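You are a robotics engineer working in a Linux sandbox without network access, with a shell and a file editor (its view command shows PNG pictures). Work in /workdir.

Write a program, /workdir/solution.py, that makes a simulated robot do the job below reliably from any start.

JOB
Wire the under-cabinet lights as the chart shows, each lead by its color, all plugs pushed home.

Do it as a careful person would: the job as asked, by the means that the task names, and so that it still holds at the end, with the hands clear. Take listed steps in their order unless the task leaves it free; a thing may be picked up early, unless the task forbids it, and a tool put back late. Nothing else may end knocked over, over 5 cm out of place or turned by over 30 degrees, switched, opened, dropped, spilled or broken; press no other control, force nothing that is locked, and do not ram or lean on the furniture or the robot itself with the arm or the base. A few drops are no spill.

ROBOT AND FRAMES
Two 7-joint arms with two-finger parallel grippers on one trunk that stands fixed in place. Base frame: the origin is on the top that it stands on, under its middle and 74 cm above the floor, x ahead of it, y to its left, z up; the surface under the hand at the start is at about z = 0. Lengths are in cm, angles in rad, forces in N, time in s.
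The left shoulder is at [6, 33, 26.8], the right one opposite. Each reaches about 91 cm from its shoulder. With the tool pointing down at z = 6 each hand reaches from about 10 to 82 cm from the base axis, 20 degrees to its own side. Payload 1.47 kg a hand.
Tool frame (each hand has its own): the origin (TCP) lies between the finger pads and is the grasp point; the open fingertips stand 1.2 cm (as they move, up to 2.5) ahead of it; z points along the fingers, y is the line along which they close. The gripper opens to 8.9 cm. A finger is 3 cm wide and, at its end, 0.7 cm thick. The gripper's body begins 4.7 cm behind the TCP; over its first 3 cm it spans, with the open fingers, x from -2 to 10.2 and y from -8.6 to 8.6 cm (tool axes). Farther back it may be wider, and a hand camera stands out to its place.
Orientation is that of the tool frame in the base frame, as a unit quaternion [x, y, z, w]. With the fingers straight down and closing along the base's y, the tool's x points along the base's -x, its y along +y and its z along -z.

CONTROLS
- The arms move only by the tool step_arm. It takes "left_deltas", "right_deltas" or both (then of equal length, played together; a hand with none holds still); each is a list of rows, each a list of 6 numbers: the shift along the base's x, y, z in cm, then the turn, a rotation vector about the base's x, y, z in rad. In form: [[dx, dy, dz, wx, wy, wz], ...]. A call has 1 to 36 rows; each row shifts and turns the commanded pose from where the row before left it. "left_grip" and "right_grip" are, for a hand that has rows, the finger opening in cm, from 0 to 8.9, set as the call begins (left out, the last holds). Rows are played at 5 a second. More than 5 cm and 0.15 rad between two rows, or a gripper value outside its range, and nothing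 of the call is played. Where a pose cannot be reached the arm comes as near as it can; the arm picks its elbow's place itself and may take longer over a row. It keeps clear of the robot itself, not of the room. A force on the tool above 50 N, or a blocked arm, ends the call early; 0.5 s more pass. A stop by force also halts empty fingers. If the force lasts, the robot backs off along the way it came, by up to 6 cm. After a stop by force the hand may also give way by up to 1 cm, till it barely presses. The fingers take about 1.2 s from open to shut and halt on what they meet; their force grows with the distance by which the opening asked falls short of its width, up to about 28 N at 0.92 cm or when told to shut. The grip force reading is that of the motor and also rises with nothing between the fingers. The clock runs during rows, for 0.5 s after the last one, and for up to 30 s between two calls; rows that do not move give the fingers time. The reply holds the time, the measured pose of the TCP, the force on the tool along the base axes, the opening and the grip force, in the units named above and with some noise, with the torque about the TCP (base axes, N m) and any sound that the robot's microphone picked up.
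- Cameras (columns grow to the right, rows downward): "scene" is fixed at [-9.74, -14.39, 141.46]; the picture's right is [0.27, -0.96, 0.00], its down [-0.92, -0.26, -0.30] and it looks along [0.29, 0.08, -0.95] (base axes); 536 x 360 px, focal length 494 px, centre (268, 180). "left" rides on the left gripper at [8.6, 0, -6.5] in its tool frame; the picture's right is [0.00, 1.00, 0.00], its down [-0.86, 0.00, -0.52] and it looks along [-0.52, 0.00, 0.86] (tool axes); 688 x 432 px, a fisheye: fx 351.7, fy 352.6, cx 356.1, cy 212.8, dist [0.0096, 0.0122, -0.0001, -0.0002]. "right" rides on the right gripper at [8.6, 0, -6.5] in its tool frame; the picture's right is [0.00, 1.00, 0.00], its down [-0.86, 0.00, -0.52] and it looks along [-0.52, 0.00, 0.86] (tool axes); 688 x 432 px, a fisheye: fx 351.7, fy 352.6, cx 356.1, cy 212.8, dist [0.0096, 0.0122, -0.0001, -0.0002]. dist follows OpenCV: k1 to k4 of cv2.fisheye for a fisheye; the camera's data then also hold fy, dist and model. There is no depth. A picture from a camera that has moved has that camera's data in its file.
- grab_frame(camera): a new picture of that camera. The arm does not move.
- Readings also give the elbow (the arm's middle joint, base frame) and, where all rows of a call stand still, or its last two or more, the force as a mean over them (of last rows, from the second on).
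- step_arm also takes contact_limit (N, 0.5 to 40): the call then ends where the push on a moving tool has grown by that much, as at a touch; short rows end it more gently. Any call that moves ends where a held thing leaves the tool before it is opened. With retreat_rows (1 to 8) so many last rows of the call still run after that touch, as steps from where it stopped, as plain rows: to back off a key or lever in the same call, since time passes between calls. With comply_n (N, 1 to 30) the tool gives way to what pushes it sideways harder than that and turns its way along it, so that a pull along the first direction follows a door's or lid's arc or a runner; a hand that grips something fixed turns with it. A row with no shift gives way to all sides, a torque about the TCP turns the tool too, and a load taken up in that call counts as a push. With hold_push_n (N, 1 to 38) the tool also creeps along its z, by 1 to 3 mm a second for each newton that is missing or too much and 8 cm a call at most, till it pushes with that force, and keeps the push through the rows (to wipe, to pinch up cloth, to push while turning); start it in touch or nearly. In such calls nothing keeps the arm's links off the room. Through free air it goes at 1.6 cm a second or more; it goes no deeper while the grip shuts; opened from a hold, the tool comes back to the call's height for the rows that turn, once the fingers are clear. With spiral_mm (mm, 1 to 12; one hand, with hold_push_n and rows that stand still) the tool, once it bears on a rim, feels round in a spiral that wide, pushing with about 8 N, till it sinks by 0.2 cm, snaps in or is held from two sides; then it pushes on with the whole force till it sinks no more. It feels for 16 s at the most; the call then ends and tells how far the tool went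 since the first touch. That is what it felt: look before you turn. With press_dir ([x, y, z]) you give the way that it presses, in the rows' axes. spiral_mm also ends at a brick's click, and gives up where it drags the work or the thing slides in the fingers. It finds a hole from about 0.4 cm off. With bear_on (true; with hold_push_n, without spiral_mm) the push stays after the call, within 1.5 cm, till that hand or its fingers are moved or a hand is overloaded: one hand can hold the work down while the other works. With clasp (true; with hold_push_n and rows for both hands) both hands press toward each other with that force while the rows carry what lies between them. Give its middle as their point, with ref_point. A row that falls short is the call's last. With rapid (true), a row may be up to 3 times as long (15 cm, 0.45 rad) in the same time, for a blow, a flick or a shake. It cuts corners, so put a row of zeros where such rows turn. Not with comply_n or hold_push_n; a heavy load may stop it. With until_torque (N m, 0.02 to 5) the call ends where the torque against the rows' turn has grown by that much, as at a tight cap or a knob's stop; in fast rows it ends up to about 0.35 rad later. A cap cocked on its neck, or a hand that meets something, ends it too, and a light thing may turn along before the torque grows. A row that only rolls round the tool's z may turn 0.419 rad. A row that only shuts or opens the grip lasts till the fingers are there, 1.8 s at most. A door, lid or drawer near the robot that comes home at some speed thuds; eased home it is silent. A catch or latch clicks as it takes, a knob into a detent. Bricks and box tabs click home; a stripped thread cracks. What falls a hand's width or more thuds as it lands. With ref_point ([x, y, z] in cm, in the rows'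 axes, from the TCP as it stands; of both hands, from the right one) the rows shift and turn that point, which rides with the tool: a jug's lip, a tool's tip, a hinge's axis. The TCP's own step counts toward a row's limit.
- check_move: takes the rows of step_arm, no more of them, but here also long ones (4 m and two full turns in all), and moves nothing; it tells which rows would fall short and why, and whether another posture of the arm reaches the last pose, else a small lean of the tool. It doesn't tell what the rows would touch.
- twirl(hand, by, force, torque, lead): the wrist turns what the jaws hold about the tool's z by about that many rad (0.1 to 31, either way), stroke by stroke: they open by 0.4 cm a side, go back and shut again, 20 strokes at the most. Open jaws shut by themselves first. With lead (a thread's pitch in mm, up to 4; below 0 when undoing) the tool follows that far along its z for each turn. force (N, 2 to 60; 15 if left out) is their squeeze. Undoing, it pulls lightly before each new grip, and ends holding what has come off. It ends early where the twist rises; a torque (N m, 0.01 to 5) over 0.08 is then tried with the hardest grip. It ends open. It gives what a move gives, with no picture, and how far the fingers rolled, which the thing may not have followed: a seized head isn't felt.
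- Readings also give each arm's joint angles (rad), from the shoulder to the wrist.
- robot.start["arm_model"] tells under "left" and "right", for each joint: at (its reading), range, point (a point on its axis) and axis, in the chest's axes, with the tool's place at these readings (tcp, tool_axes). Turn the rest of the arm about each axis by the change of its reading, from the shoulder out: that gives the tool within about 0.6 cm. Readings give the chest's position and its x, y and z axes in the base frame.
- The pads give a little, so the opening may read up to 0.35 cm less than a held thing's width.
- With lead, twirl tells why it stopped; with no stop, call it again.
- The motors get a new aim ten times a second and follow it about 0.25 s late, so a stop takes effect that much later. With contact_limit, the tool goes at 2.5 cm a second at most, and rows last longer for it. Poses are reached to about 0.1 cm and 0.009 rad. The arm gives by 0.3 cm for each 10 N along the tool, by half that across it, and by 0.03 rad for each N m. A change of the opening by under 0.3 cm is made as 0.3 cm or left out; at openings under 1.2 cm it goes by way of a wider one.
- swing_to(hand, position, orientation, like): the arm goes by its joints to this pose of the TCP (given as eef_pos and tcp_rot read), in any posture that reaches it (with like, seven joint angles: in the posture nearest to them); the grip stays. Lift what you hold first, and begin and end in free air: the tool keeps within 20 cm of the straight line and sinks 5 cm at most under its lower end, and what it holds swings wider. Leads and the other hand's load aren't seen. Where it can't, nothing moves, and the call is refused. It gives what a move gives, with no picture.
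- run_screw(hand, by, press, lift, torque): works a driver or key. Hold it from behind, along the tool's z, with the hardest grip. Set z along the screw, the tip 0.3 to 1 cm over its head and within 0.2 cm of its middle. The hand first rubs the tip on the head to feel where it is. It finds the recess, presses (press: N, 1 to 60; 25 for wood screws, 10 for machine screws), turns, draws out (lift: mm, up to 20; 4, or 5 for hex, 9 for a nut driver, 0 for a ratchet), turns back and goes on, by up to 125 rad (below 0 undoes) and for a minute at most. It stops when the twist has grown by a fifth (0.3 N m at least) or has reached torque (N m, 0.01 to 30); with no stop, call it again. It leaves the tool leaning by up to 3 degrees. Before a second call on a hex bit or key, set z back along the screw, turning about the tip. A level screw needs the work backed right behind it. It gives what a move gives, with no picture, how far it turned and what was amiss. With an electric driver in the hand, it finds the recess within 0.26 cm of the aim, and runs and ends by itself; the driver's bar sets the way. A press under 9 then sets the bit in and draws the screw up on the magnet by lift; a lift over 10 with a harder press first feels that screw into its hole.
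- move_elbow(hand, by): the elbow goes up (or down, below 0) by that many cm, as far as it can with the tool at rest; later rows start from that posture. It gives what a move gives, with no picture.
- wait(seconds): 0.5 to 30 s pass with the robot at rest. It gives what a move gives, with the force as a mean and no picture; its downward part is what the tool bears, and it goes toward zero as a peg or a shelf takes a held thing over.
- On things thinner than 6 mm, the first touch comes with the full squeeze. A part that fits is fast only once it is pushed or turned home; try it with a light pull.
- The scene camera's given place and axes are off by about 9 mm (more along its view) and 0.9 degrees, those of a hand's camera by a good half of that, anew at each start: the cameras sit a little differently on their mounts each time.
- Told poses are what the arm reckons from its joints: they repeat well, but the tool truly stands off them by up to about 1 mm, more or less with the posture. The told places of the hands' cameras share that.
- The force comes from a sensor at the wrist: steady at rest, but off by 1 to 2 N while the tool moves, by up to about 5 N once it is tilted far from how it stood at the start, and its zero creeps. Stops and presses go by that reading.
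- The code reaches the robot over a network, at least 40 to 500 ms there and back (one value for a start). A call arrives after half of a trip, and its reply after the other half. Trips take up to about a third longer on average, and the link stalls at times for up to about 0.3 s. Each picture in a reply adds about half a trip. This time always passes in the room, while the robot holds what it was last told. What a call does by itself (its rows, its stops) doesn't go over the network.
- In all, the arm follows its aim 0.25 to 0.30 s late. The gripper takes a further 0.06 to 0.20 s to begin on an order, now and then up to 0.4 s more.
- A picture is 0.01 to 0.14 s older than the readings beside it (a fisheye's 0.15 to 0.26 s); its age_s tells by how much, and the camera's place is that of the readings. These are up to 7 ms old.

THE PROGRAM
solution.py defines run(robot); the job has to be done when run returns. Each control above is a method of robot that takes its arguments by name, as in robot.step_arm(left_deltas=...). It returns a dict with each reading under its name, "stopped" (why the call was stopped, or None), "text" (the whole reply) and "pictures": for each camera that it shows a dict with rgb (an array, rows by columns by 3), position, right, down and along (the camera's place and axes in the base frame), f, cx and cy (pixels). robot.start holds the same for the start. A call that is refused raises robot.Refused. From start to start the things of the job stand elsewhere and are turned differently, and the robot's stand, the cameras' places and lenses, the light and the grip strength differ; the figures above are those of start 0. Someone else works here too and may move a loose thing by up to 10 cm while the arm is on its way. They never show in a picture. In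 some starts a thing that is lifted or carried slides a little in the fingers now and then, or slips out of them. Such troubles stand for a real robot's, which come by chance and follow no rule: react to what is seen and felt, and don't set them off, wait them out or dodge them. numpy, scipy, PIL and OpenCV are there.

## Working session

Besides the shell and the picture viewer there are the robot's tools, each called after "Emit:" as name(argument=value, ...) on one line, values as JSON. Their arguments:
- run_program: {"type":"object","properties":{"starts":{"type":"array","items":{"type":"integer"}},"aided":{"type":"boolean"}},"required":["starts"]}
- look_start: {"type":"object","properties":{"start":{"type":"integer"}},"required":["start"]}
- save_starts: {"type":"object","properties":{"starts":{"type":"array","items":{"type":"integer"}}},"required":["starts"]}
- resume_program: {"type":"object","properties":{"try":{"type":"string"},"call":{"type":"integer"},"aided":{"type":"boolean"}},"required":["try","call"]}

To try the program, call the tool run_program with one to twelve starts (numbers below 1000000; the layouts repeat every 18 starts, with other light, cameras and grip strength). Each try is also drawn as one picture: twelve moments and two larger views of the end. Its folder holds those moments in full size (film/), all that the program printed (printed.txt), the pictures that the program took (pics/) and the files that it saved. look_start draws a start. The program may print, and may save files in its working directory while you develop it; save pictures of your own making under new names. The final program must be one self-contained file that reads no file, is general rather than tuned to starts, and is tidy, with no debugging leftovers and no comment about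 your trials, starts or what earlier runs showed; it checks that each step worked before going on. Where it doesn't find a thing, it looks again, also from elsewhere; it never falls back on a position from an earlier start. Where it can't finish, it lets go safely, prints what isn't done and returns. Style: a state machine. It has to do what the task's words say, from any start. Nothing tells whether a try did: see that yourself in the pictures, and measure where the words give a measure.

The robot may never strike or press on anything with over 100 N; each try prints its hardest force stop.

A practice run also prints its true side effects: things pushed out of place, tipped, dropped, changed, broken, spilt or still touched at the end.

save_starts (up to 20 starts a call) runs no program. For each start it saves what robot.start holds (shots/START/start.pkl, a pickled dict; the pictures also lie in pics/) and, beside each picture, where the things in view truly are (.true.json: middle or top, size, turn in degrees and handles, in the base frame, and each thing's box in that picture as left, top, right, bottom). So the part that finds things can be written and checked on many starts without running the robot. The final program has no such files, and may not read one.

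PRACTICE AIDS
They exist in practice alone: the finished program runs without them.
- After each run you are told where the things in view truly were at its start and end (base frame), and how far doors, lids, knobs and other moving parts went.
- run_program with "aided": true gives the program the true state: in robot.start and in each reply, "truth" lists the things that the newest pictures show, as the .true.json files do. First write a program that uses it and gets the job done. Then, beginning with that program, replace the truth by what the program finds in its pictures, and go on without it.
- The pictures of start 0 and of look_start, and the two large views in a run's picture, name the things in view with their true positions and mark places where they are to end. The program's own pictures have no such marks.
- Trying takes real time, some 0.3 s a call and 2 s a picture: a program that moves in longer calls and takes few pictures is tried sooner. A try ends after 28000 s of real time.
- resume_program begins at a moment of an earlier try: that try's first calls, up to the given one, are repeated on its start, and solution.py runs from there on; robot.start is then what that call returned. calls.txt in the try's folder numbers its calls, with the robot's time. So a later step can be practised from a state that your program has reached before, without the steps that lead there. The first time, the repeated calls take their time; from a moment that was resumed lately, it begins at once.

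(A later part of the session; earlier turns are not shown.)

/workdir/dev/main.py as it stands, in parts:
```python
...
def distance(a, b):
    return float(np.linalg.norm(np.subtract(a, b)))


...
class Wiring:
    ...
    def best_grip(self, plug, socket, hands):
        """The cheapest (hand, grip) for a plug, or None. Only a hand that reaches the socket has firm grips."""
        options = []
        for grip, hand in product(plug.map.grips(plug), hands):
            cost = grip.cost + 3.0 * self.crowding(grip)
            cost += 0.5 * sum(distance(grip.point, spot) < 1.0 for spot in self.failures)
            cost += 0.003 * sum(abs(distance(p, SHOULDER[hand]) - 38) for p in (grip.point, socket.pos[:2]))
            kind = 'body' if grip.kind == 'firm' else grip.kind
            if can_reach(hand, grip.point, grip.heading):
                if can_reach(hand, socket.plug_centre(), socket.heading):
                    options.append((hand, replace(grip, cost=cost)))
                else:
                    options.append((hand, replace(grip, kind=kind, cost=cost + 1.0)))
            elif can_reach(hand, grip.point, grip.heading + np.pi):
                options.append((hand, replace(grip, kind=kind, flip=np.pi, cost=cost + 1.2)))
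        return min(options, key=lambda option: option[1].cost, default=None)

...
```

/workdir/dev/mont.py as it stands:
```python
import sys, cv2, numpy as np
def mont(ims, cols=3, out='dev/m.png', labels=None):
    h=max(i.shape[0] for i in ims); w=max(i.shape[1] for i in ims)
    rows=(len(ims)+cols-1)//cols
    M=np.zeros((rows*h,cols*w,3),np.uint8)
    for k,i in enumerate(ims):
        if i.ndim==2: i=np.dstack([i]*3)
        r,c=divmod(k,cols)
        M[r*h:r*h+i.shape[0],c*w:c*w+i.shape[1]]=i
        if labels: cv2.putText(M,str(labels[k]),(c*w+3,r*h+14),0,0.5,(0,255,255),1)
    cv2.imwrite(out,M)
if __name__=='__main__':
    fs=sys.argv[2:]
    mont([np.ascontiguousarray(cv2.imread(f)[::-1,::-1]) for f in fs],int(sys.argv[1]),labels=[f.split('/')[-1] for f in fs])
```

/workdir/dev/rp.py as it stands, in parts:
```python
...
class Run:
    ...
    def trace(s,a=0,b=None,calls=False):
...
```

```bash
cd /workdir && cat dev/seat.py && cat dev/rp.py && cat dev/appendix.py && cat dev/build.sh && ls
```

```text
"when did seated plugs move"
import sys; sys.path.insert(0,'dev')
from rp import *
for d in sys.argv[1:]:
    r=Run(d); face=round(r.states[4][5]['sockets'][0]['pos'][0]-.4)+.4; last={}
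    S=r.wiring(4).sockets
    for n in r.frames:
        for t in r.calls[n][4].get('truth') or []:
            c=t['centre']
            if t['name'].endswith('plug') and 2.8<c[2]<3.6 and c[0]>face-2.2:
                k=int(np.argmin([abs(s.pos[1]-c[1]) for s in S])); out=round(face-1.3-c[0],1)
                if out!=last.get(k,(0,))[0]:
                    i=[j for j,e in enumerate(r.states) if e[2]<n<=e[3]][0]
                    print(d[-2:],'state',i,r.states[i][1],'call',n,'socket',k,t['name'],'out',last.get(k),'->',out,t['yaw'],t['tilt'])
                last[k]=(out,n)
    print(d[-2:],'sounds',[(n,c[4]['heard']) for n,c in r.calls.items() if c[4].get('heard') and c[4]['heard']!='snap'])
"""offline helpers: load a run, rebuild views and the Wiring object at any state"""
import sys,pickle,glob,os,time; sys.path.insert(0,'/workdir/dev')
import numpy as np, cv2
from main import *
import main
from mont import mont
np.set_printoptions(precision=2, suppress=True, linewidth=220)
class Run:
    def __init__(s,d):
        s.d=d if os.path.isdir(d) else glob.glob(f'/workdir/runs/{d}*')[0]
        s.log=pickle.load(open(s.d+'/log.pkl','rb'))
        s.calls={e[1]:e for e in s.log if e[0]=='call'}; s.states=[e for e in s.log if e[0]=='state']
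        s.mounts=s.states[-1][5]['mounts']
        s.files=sorted((f for f in glob.glob(s.d+'/pics/*.png') if not os.path.basename(f).startswith('000')),key=lambda f:int(os.path.basename(f).split('_')[0]))
        s.frames=[n for n,e in s.calls.items() if e[2]=='grab_frame']
        s.files=s.files[-len(s.frames):]
    def reading(s,n):
        while n not in s.calls or 'left_eef_pos' not in s.calls[n][4]: n-=1
        return s.calls[n][4]
    def reply(s,n):
        e=s.calls[n]; r=dict(e[4])
        if e[2]=='grab_frame':
            h=e[3]['camera']; r['pictures']={h:dict(r['pictures'][h],rgb=cv2.imread(s.files[s.frames.index(n)])[:,:,::-1])}
        return r
    def view(s,n,cal=True):
        h=s.calls[n][3]['camera']; rig=Rig.__new__(Rig); rig.reply=s.reading(n)
        v=View(s.reply(n)['pictures'][h],rig.pose(h),rig.gap(h),s.mounts.get(h) if cal else None); v.hand=h; v.n=n; v.truth=s.calls[n][4].get('truth'); v.tool=rig.pose(h)
        return v
    def views(s,i,cal=True):
        e=s.states[i]; return [s.view(n,cal) for n in s.frames if e[2]<n<=e[3]]
    def idx(s,name): return [i for i,e in enumerate(s.states) if e[1]==name]
    def wiring(s,i):
        "the object as it was after state i"
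        d=s.states[i][5]; w=Wiring.__new__(Wiring); w.__dict__.update(d)
        w.board=Board(**d['board']); w.sockets=[Socket(k['pos'],k['heading'],k['colour'],k['filled'],k.get('snapped',k['filled'])) for k in d['sockets']]
        if d['socket']: w.socket=[k for k in w.sockets if np.allclose(k.pos,d['socket']['pos'])][0]
        if d['grip']: w.grip=Grip(**d['grip'])
        if d.get('hold'): w.hold=Hold(**d['hold'])
        if d['plug']: w.plug=Plug(**d['plug'],map=None)
        w.rig=Rig.__new__(Rig); w.rig.reply=s.reading(s.states[i][3]); w.rig.mounts=s.mounts
        return w
    def trace(s,a=0,b=None,calls=False):
        for i,e in list(enumerate(s.states))[a:b]:
            d=e[5]; g=d['grip']; x=''
            if e[1] in('survey','approach') and e[4] in('approach','grasp'): x=f"{d['hand']} {d['plug']['colour']} {d['plug']['centre']} h{d['plug']['heading']:.2f} sc{d['plug']['score']:.2f} ->y{d['socket']['pos'][1]:.1f} {g['kind']} {g['along']:.1f} z{g['z']:.2f} c{g['cost']:.2f}"
            print(i,e[1],f'[{e[2]}-{e[3]}]',e[4],x)
            if calls:
                for n in range(e[2]+1,e[3]+1):
                    if n in s.calls and s.calls[n][2]!='grab_frame':
                        c=s.calls[n]; r=c[4]; h=d['hand'] or 'left'
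                        print('     ',n,r['time_s'],r[h+'_eef_pos'],'gap',r[h+'_finger_gap'],'F',r[h+'_contact_force'],(r['stopped'] or '')[:60],r.get('heard') or '')
def bgr(v): return np.ascontiguousarray(v.rgb[:,:,::-1])
PAL={'yellow':(0,220,255),'red':(0,0,255),'blue':(255,80,0),'green':(0,200,0),'black':(30,30,30)}
def show_map(v,m,plugs=(),grips=(),scale=1,labels=True):
    grid=np.dstack([*np.meshgrid(m.origin[0]+m.step*np.arange(m.shape[0]),m.origin[1]+m.step*np.arange(m.shape[1]),indexing='ij'),np.full(m.shape,m.z)])
    im=v.sample(grid)[0][:,:,::-1].copy(); lab=np.full_like(im,190); lab[~m.seen]=(110,90,90); lab[m.metal]=255
    for c,k in m.masks.items(): lab[k]=PAL[c]
    out=[]
    for a in (im,lab) if labels else (im,):
        a=cv2.resize(a,None,fx=scale,fy=scale,interpolation=cv2.INTER_LINEAR)
        P=lambda x:np.round(((m.pixel(x)+.5)*scale-.5)*16).astype(np.int32)
        for p in plugs:
            cv2.polylines(a,[cv2.convexHull(P(m.silhouette(p.centre,p.heading,-1.3,1.3,.58,.5))),P(rectangle(p.centre,p.heading,1.3,2.3,.26))],True,(255,0,255),1,cv2.LINE_AA,4)
        for g in grips:
            for sd in (1,-1): cv2.polylines(a,[P(rectangle(g.point+sd*(g.opening/2+.4)*unit(g.heading+np.pi/2),g.heading,-1.5,1.5,.4))],True,(255,255,0),1,cv2.LINE_AA,4)
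        out.append(np.ascontiguousarray(a[::-1,::-1]))
    return out


# ======== development harness (not part of the final program) ========
import pickle as _pickle, time as _time, traceback as _tb
np.set_printoptions(precision=2, suppress=True, linewidth=200)
_LOG = []
MAX_ROUNDS = 30
class _Rec:
    def __init__(s, robot):
        s._r = robot; s.start = robot.start; s.Refused = robot.Refused; s.n = 0
    def __getattr__(s, name):
        f = getattr(s._r, name)
        def call(**kw):
            s.n += 1
            try: r = f(**kw)
            except s.Refused as e:
                _LOG.append(('refused', s.n, name, str(e))); print('   refused', name, str(e)[:150]); raise
            q = {k: v for k, v in r.items() if k != 'pictures'}
            q['pictures'] = {c: {k: v for k, v in p.items() if k != 'rgb'} for c, p in (r.get('pictures') or {}).items()}
            _LOG.append(('call', s.n, name, kw, q))
            return r
        return call
_STATES = 'get_ready locate_board calibrate_cameras study_chart locate_sockets survey approach grasp carry push_home pull_clear put_down inspect press finish'.split()
def _snapshot(w):
    d = dict(w.__dict__); d.pop('rig'); d['mounts'] = dict(w.rig.mounts)
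    def plain(o):
        if hasattr(o, '__dataclass_fields__'): return {k: plain(v) for k, v in o.__dict__.items() if k != 'map'}
        if isinstance(o, (list, tuple)): return [plain(v) for v in o]
        if isinstance(o, dict): return {k: plain(v) for k, v in o.items()}
        return o
    return plain(d)
def _wrap(name):
    f = getattr(Wiring, name)
    def g(self):
        n0 = self.rig.robot.n; t = _time.process_time()
        nxt = f(self)
        _LOG.append(('state', name, n0, self.rig.robot.n, nxt.__name__ if nxt else None, _snapshot(self), _time.process_time() - t))
        return nxt
    g.__name__ = name
    setattr(Wiring, name, g)
for _n in _STATES:
    if hasattr(Wiring, _n): _wrap(_n)
def run(robot):
    try:
        Wiring(_Rec(robot)).run()
    except Exception:
        print(_tb.format_exc()[-900:])
    finally:
        _pickle.dump(_LOG, open('log.pkl', 'wb'))
        print(''.join({'survey': ' S', 'approach': 'a', 'grasp': 'g', 'carry': 'c', 'push_home': 'P', 'pull_clear': 'L', 'put_down': 'D', 'inspect': ' I', 'press': 'R'}.get(e[1], '.') for e in _LOG if e[0] == 'state'))
#!/bin/sh
cd /workdir; cat dev/main.py dev/appendix.py > solution.py; python -c "import ast;ast.parse(open('solution.py').read())"
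dev
pics
runs
shots
solution.py
start0
```

```bash
cd /workdir && ls runs | tail -30 && python dev/seat.py $(ls -d runs/019* runs/020*) 2>&1 | grep -v "out None -> 0.0\|out None -> -0.0" | head -60
```

```text
014_start35
014_start36
014_start40
014_start46
015_start33
016_start33
017_start33
018_start33
019_start200
019_start201
019_start202
019_start203
019_start204
019_start205
019_start206
019_start207
019_start24
019_start30
019_start33
019_start36
020_start208
020_start209
020_start210
020_start211
020_start212
020_start213
020_start214
020_start215
020_start216
020_start218
00 state 54 survey call 250 socket 4 blue plug out (0.0, 235) -> 0.1 -89.0 88
00 state 54 survey call 250 socket 7 blue plug out (0.0, 235) -> 0.1 -94.0 90
00 state 70 inspect call 364 socket 4 blue plug out (0.1, 271) -> 0.0 -91.0 90
00 state 70 inspect call 364 socket 7 blue plug out (0.1, 271) -> 0.0 -90.0 91
00 sounds []
01 sounds []
02 sounds []
03 sounds []
04 sounds []
05 sounds []
06 sounds []
07 sounds []
24 state 54 survey call 248 socket 4 blue plug out (0.0, 236) -> 0.1 -87.0 88
24 state 74 inspect call 377 socket 4 blue plug out (0.1, 282) -> 0.0 -90.0 90
24 sounds []
30 sounds []
33 sounds []
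36 sounds []
08 sounds []
09 sounds []
10 state 66 survey call 291 socket 6 red plug out (0.0, 282) -> 0.1 -93.0 90
10 sounds []
11 sounds []
12 sounds []
13 sounds []
14 sounds []
15 sounds []
16 sounds []
18 sounds []
```

```bash
cd /workdir && cat dev/av.py && python - <<'E'
import sys; sys.path.insert(0,'dev')
from rp import *
r=Run('020_start218')
r.trace(5)
E
```

```text
"approach views with chosen grip: av.py run state state ..."
import sys; sys.path.insert(0,'dev')
from rp import *
r=Run(sys.argv[1]); ims=[]; lab=[]
for i in map(int,sys.argv[2:]):
    w=r.wiring(i); v=r.views(i)[-1]; m=w.bench_map(v,w.plug.centre-2*unit(w.plug.heading),(12,12),0.06)
    P=m.find_plugs(w.plug.colour); ims.append(show_map(v,m,P,[w.grip],1,False)[0]); lab.append(f'{i} {w.plug.colour} {w.grip.kind}')
    if P:
        p=min(P,key=lambda p:distance(p.centre,w.plug.centre))
        print(i,' '.join(f'{g.kind[0]}{g.along:.1f}{"h" if g.z>3 else ""}:{g.cost:.1f}+{3*w.crowding(g):.1f}' for g in m.grips(p)[:14]))
mont(ims,4,labels=lab)
5 survey [53-56] approach right blue [ 37.7  -24.49] h0.14 sc1.31 ->y-26.8 firm -0.6 z2.70 c0.02
6 approach [56-58] grasp right blue [ 37.7  -24.49] h0.14 sc1.31 ->y-26.8 firm -0.6 z2.70 c0.02
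7 grasp [58-63] carry 
8 carry [63-66] push_home 
9 push_home [66-74] survey 
10 survey [74-77] approach left black [36.5  10.75] h6.11 sc1.20 ->y4.3 firm -0.6 z2.70 c0.03
11 approach [77-79] grasp left black [36.5  10.75] h6.11 sc1.20 ->y4.3 firm -0.6 z2.70 c0.03
12 grasp [79-84] carry 
13 carry [84-88] put_down 
14 put_down [88-92] survey 
15 survey [92-95] approach right green [ 35.3  -38.93] h0.00 sc1.21 ->y-31.0 firm -0.6 z2.70 c0.03
16 approach [95-97] grasp right green [ 35.3  -38.93] h0.00 sc1.21 ->y-31.0 firm -0.6 z2.70 c0.03
17 grasp [97-101] carry 
18 carry [101-104] push_home 
19 push_home [104-112] survey 
20 survey [112-115] approach right green [ 35.5  -44.82] h5.90 sc1.22 ->y-40.4 firm -0.6 z2.70 c0.02
21 approach [115-117] grasp right green [ 35.5  -44.82] h5.90 sc1.22 ->y-40.4 firm -0.6 z2.70 c0.02
22 grasp [117-122] carry 
23 carry [122-125] push_home 
24 push_home [125-132] survey 
25 survey [132-135] approach left yellow [30.   20.49] h6.08 sc1.25 ->y24.4 firm -0.6 z2.70 c0.04
26 approach [135-137] grasp left yellow [30.   20.49] h6.08 sc1.25 ->y24.4 firm -0.6 z2.70 c0.14
27 grasp [137-141] carry 
28 carry [141-144] push_home 
29 push_home [144-151] survey 
30 survey [151-154] approach left black [36.7  10.85] h6.11 sc1.24 ->y4.3 firm -0.6 z2.70 c0.53
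31 approach [154-156] grasp left black [36.7  10.85] h6.11 sc1.24 ->y4.3 firm -0.6 z2.70 c0.53
32 grasp [156-160] carry 
33 carry [160-163] push_home 
34 push_home [163-170] survey 
35 survey [170-173] approach left black [37.9  16.72] h5.99 sc1.16 ->y14.5 firm -0.6 z2.70 c0.02
36 approach [173-175] grasp left black [37.9  16.72] h5.99 sc1.16 ->y14.5 firm -0.6 z2.70 c0.02
37 grasp [175-183] survey 
38 survey [183-186] approach left black [37.9 16.7] h5.99 sc1.15 ->y14.5 firm -0.6 z2.70 c0.52
39 approach [186-188] grasp left black [37.9 16.7] h5.99 sc1.15 ->y14.5 firm -0.6 z2.70 c0.52
40 grasp [188-192] carry 
41 carry [192-195] push_home 
42 push_home [195-202] survey 
43 survey [202-205] approach right red [30.9   0.49] h0.26 sc1.27 ->y-8.3 firm -0.6 z2.70 c0.03
44 approach [205-207] grasp right red [30.9   0.49] h0.26 sc1.27 ->y-8.3 firm -0.6 z2.70 c0.03
45 grasp [207-212] carry 
46 carry [212-215] push_home 
47 push_home [215-222] survey 
48 survey [222-225] approach left yellow [30.5   8.69] h5.18 sc1.21 ->y0.1 firm -0.6 z2.70 c0.05
49 approach [225-227] grasp left yellow [30.5   8.69] h5.18 sc1.21 ->y0.1 firm -0.6 z2.70 c0.05
50 grasp [227-231] carry 
51 carry [231-235] put_down 
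52 put_down [235-239] survey 
53 survey [239-242] approach left yellow [31.5   9.01] h5.44 sc1.24 ->y0.1 firm -0.3 z2.70 c0.54
54 approach [242-244] grasp left yellow [31.5   9.01] h5.44 sc1.24 ->y0.1 firm -0.3 z2.70 c0.54
55 grasp [244-251] survey 
56 survey [251-254] approach left yellow [31.5   8.96] h5.44 sc1.21 ->y0.1 firm -1.4 z2.70 c0.95
57 approach [254-256] grasp left yellow [31.5   8.96] h5.44 sc1.21 ->y0.1 firm -1.4 z2.70 c0.95
58 grasp [256-260] carry 
59 carry [260-264] put_down 
60 put_down [264-268] survey 
61 survey [268-271] approach left yellow [32.    8.49] h5.41 sc1.23 ->y0.1 firm -0.6 z2.70 c0.54
62 approach [271-273] grasp left yellow [32.    8.49] h5.41 sc1.23 ->y0.1 firm -0.6 z2.70 c0.54
63 grasp [273-277] carry 
64 carry [277-282] put_down 
65 put_down [282-286] survey 
66 survey [286-289] approach left yellow [36.7   2.31] h5.36 sc1.24 ->y0.1 body 2.0 z2.70 c1.36
67 approach [289-291] grasp left yellow [36.7   2.31] h5.36 sc1.24 ->y0.1 body 2.0 z2.70 c1.36
68 grasp [291-295] pull_clear 
69 pull_clear [295-295] put_down 
70 put_down [295-303] survey 
71 survey [303-306] approach left yellow [33.7  0.8] h5.56 sc1.22 ->y0.1 firm -0.6 z2.70 c0.04
72 approach [306-308] grasp left yellow [33.7  0.8] h5.56 sc1.22 ->y0.1 firm -0.6 z2.70 c0.05
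73 grasp [308-312] carry 
74 carry [312-317] put_down 
75 put_down [317-321] survey 
76 survey [321-324] approach right blue [ 36.6  -18.48] h0.14 sc1.29 ->y-4.1 firm -0.6 z2.70 c0.04
77 approach [324-326] grasp right blue [ 36.6  -18.48] h0.14 sc1.29 ->y-4.1 firm -0.6 z2.70 c0.04
78 grasp [326-330] carry 
79 carry [330-335] put_down 
80 put_down [335-339] survey 
81 survey [339-342] approach left yellow [35.3  1.8] h5.53 sc1.19 ->y0.1 body 1.8 z3.05 c1.58
82 approach [342-344] grasp left yellow [35.3  1.8] h5.53 sc1.19 ->y0.1 body 1.8 z3.05 c1.64
83 grasp [344-349] pull_clear 
84 pull_clear [349-350] put_down 
85 put_down [350-358] survey 
86 survey [358-361] approach right yellow [32.3  -0.83] h5.50 sc1.19 ->y0.1 firm -0.6 z2.70 c0.04
87 approach [361-363] grasp right yellow [32.3  -0.83] h5.50 sc1.19 ->y0.1 firm -0.6 z2.70 c0.04
88 grasp [363-368] carry 
89 carry [368-371] push_home 
90 push_home [371-378] survey 
91 survey [378-381] approach right red [35.9 -5.2] h1.08 sc1.22 ->y-17.9 body 1.8 z3.05 c3.67
92 approach [381-383] grasp right red [35.9 -5.2] h1.08 sc1.22 ->y-17.9 body 1.8 z3.05 c3.68
93 grasp [383-390] survey 
94 survey [390-393] approach right red [36.3  -5.04] h1.02 sc1.22 ->y-17.9 body 1.8 z3.05 c4.28
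95 approach [393-395] grasp right red [36.3  -5.04] h1.02 sc1.22 ->y-17.9 body 1.8 z3.05 c4.14
96 grasp [395-402] survey 
97 survey [402-405] approach right red [36.3  -5.02] h0.99 sc1.22 ->y-17.9 body 1.8 z3.05 c4.30
98 approach [405-407] grasp right red [36.3  -5.02] h0.99 sc1.22 ->y-17.9 body 1.8 z3.05 c3.67
99 grasp [407-414] survey 
100 survey [414-417] approach right red [36.4  -4.84] h0.96 sc1.23 ->y-17.9 body 1.8 z3.05 c4.25
101 approach [417-419] grasp right red [36.4  -4.84] h0.96 sc1.23 ->y-17.9 body 1.8 z3.05 c3.66
102 grasp [419-426] survey 
103 survey [426-429] approach right red [36.5  -4.62] h0.96 sc1.24 ->y-17.9 body 1.8 z3.05 c5.30
104 approach [429-431] grasp right red [36.5  -4.62] h0.96 sc1.24 ->y-17.9 body 1.8 z3.05 c4.76
105 grasp [431-438] survey 
106 survey [438-441] approach right red [36.6  -4.51] h0.96 sc1.24 ->y-17.9 body 1.8 z3.05 c5.79
107 approach [441-443] grasp right red [36.6  -4.51] h0.96 sc1.24 ->y-17.9 body 1.8 z3.05 c5.29
108 grasp [443-450] survey 
109 survey [450-453] approach right red [36.6  -4.37] h0.96 sc1.19 ->y-17.9 body 1.8 z3.05 c5.68
110 approach [453-455] grasp right red [36.6  -4.37] h0.96 sc1.19 ->y-17.9 body 1.8 z3.05 c5.90
111 grasp [455-462] survey 
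112 survey [462-465] approach right red [36.6  -4.32] h0.96 sc1.19 ->y-17.9 body 1.8 z3.05 c6.21
113 approach [465-467] grasp right red [36.6  -4.32] h0.96 sc1.19 ->y-17.9 body 1.8 z3.05 c6.07
114 grasp [467-474] survey 
115 survey [474-477] approach right red [36.6  -4.31] h0.96 sc1.25 ->y-17.9 body 1.8 z3.05 c6.76
116 approach [477-479] grasp right red [36.6  -4.31] h0.96 sc1.25 ->y-17.9 body 1.8 z3.05 c6.67
117 grasp [479-486] survey 
118 survey [486-489] approach right red [36.6  -4.25] h0.96 sc1.22 ->y-17.9 body 1.8 z3.05 c7.22
119 approach [489-491] grasp right red [36.6  -4.25] h0.96 sc1.22 ->y-17.9 body 1.8 z3.05 c7.19
120 grasp [491-498] survey 
121 survey [498-501] approach right red [36.7  -4.18] h0.96 sc1.21 ->y-17.9 body 1.8 z3.05 c7.57
122 approach [501-503] grasp right red [36.7  -4.18] h0.96 sc1.21 ->y-17.9 body 1.8 z3.05 c7.74
123 grasp [503-510] survey 
124 survey [510-513] approach right blue [37.3 -6.2] h0.73 sc1.31 ->y-4.1 cord -9.8 z2.65 c6.06
125 approach [513-515] grasp right blue [37.3 -6.2] h0.73 sc1.31 ->y-4.1 cord -7.8 z2.65 c3.57
126 grasp [515-522] survey 
127 survey [522-525] approach right blue [37. -6.] h0.76 sc1.32 ->y-4.1 cord -7.8 z2.65 c2.63
128 approach [525-527] grasp right blue [37. -6.] h0.76 sc1.32 ->y-4.1 cord -10.8 z2.65 c9.06
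129 grasp [527-535] survey 
130 survey [535-538] approach right blue [37.1  -6.02] h0.76 sc1.31 ->y-4.1 cord -7.8 z2.65 c2.81
131 approach [538-540] grasp right blue [37.1  -6.02] h0.76 sc1.31 ->y-4.1 cord -11.8 z2.65 c9.36
132 grasp [540-547] survey 
133 survey [547-550] approach right blue [37.   -5.99] h0.76 sc1.22 ->y-4.1 cord -7.8 z2.65 c2.45
134 approach [550-552] grasp right blue [37.   -5.99] h0.76 sc1.22 ->y-4.1 cord -10.8 z2.65 c9.41
135 grasp [552-559] survey 
136 survey [559-562] approach right blue [37.1 -6. ] h0.76 sc1.31 ->y-4.1 cord -8.8 z2.65 c2.47
137 approach [562-564] grasp right blue [37.1 -6. ] h0.76 sc1.31 ->y-4.1 cord -11.8 z2.65 c9.49
138 grasp [564-572] survey 
139 survey [572-575] approach right blue [37.1  -5.97] h0.76 sc1.24 ->y-4.1 cord -8.8 z2.65 c2.29
140 approach [575-577] grasp right blue [37.1  -5.97] h0.76 sc1.24 ->y-4.1 cord -9.3 z2.65 c9.86
141 grasp [577-585] survey 
142 survey [585-588] approach right blue [37.   -6.06] h0.76 sc1.28 ->y-4.1 cord -7.8 z2.65 c2.45
143 approach [588-590] grasp right blue [37.   -6.06] h0.76 sc1.28 ->y-4.1 cord -10.8 z2.65 c9.82
144 grasp [590-597] survey 
145 survey [597-600] approach right blue [37.   -6.04] h0.76 sc1.28 ->y-4.1 cord -7.8 z2.65 c2.45
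146 approach [600-602] grasp right blue [37.   -6.04] h0.76 sc1.28 ->y-4.1 cord -11.8 z2.65 c9.84
147 grasp [602-610] survey 
148 survey [610-613] approach right blue [37.1  -6.01] h0.76 sc1.29 ->y-4.1 cord -7.8 z2.65 c2.45
149 approach [613-615] grasp right blue [37.1  -6.01] h0.76 sc1.29 ->y-4.1 cord -9.3 z2.65 c10.18
150 grasp [615-622] survey 
151 survey [622-625] approach right blue [37.1  -5.98] h0.76 sc1.31 ->y-4.1 cord -7.8 z2.65 c2.45
152 approach [625-627] grasp right blue [37.1  -5.98] h0.76 sc1.31 ->y-4.1 cord -11.8 z2.65 c10.71
153 grasp [627-635] survey 
154 survey [635-638] approach right blue [37.   -6.07] h0.76 sc1.29 ->y-4.1 cord -7.8 z2.65 c2.57
155 approach [638-640] grasp right blue [37.   -6.07] h0.76 sc1.29 ->y-4.1 cord -8.3 z2.65 c10.21
156 grasp [640-644] pull_clear 
157 pull_clear [644-650] survey 
158 survey [650-653] approach right red [35.4  -3.98] h1.66 sc1.25 ->y-17.9 firm -0.7 z3.05 c0.74
159 approach [653-655] grasp right red [35.4  -3.98] h1.66 sc1.25 ->y-17.9 firm -0.7 z3.05 c0.73
160 grasp [655-659] carry 
161 carry [659-662] push_home 
162 push_home [662-669] survey 
163 survey [669-672] approach right blue [ 29.2  -15.44] h1.22 sc1.24 ->y-4.1 firm -0.6 z2.70 c0.05
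164 approach [672-674] grasp right blue [ 29.2  -15.44] h1.22 sc1.24 ->y-4.1 firm -0.6 z2.70 c0.05
165 grasp [674-678] carry 
166 carry [678-681] push_home 
167 push_home [681-689] survey 
168 survey [689-689] inspect 
169 inspect [689-692] next_doubtful 
170 press [692-702] next_doubtful 
171 press [702-713] next_doubtful 
172 press [713-723] next_doubtful 
173 press [723-733] next_doubtful 
174 press [733-743] next_doubtful 
175 press [743-753] next_doubtful 
176 press [753-764] next_doubtful 
177 press [764-775] next_doubtful 
178 inspect [775-778] finish 
179 finish [778-779] None 
```

```bash
cd /workdir && cp dev/main.py dev/main_v020.py && python - <<'E'
import re
p='dev/main.py'; s=open(p).read()
a="cost += 0.5 * sum(distance(grip.point, spot) < 1.0 for spot in self.failures)\n"
b="cost += 0.7 * sum(distance(grip.point, spot) < 1.0 for spot in self.failures) ** 2\n"
assert s.count(a)==1
open(p,'w').write(s.replace(a,b))
E
sed -i 's/^MAX_ROUNDS = 30$/MAX_ROUNDS = 40/' dev/appendix.py
sh dev/build.sh && tail -5 solution.py && awk 'length>120' dev/main.py | wc -l
```

```text
    except Exception:
        print(_tb.format_exc()[-900:])
    finally:
        _pickle.dump(_LOG, open('log.pkl', 'wb'))
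        print(''.join({'survey': ' S', 'approach': 'a', 'grasp': 'g', 'carry': 'c', 'push_home': 'P', 'pull_clear': 'L', 'put_down': 'D', 'inspect': ' I', 'press': 'R'}.get(e[1], '.') for e in _LOG if e[0] == 'state'))
0
```

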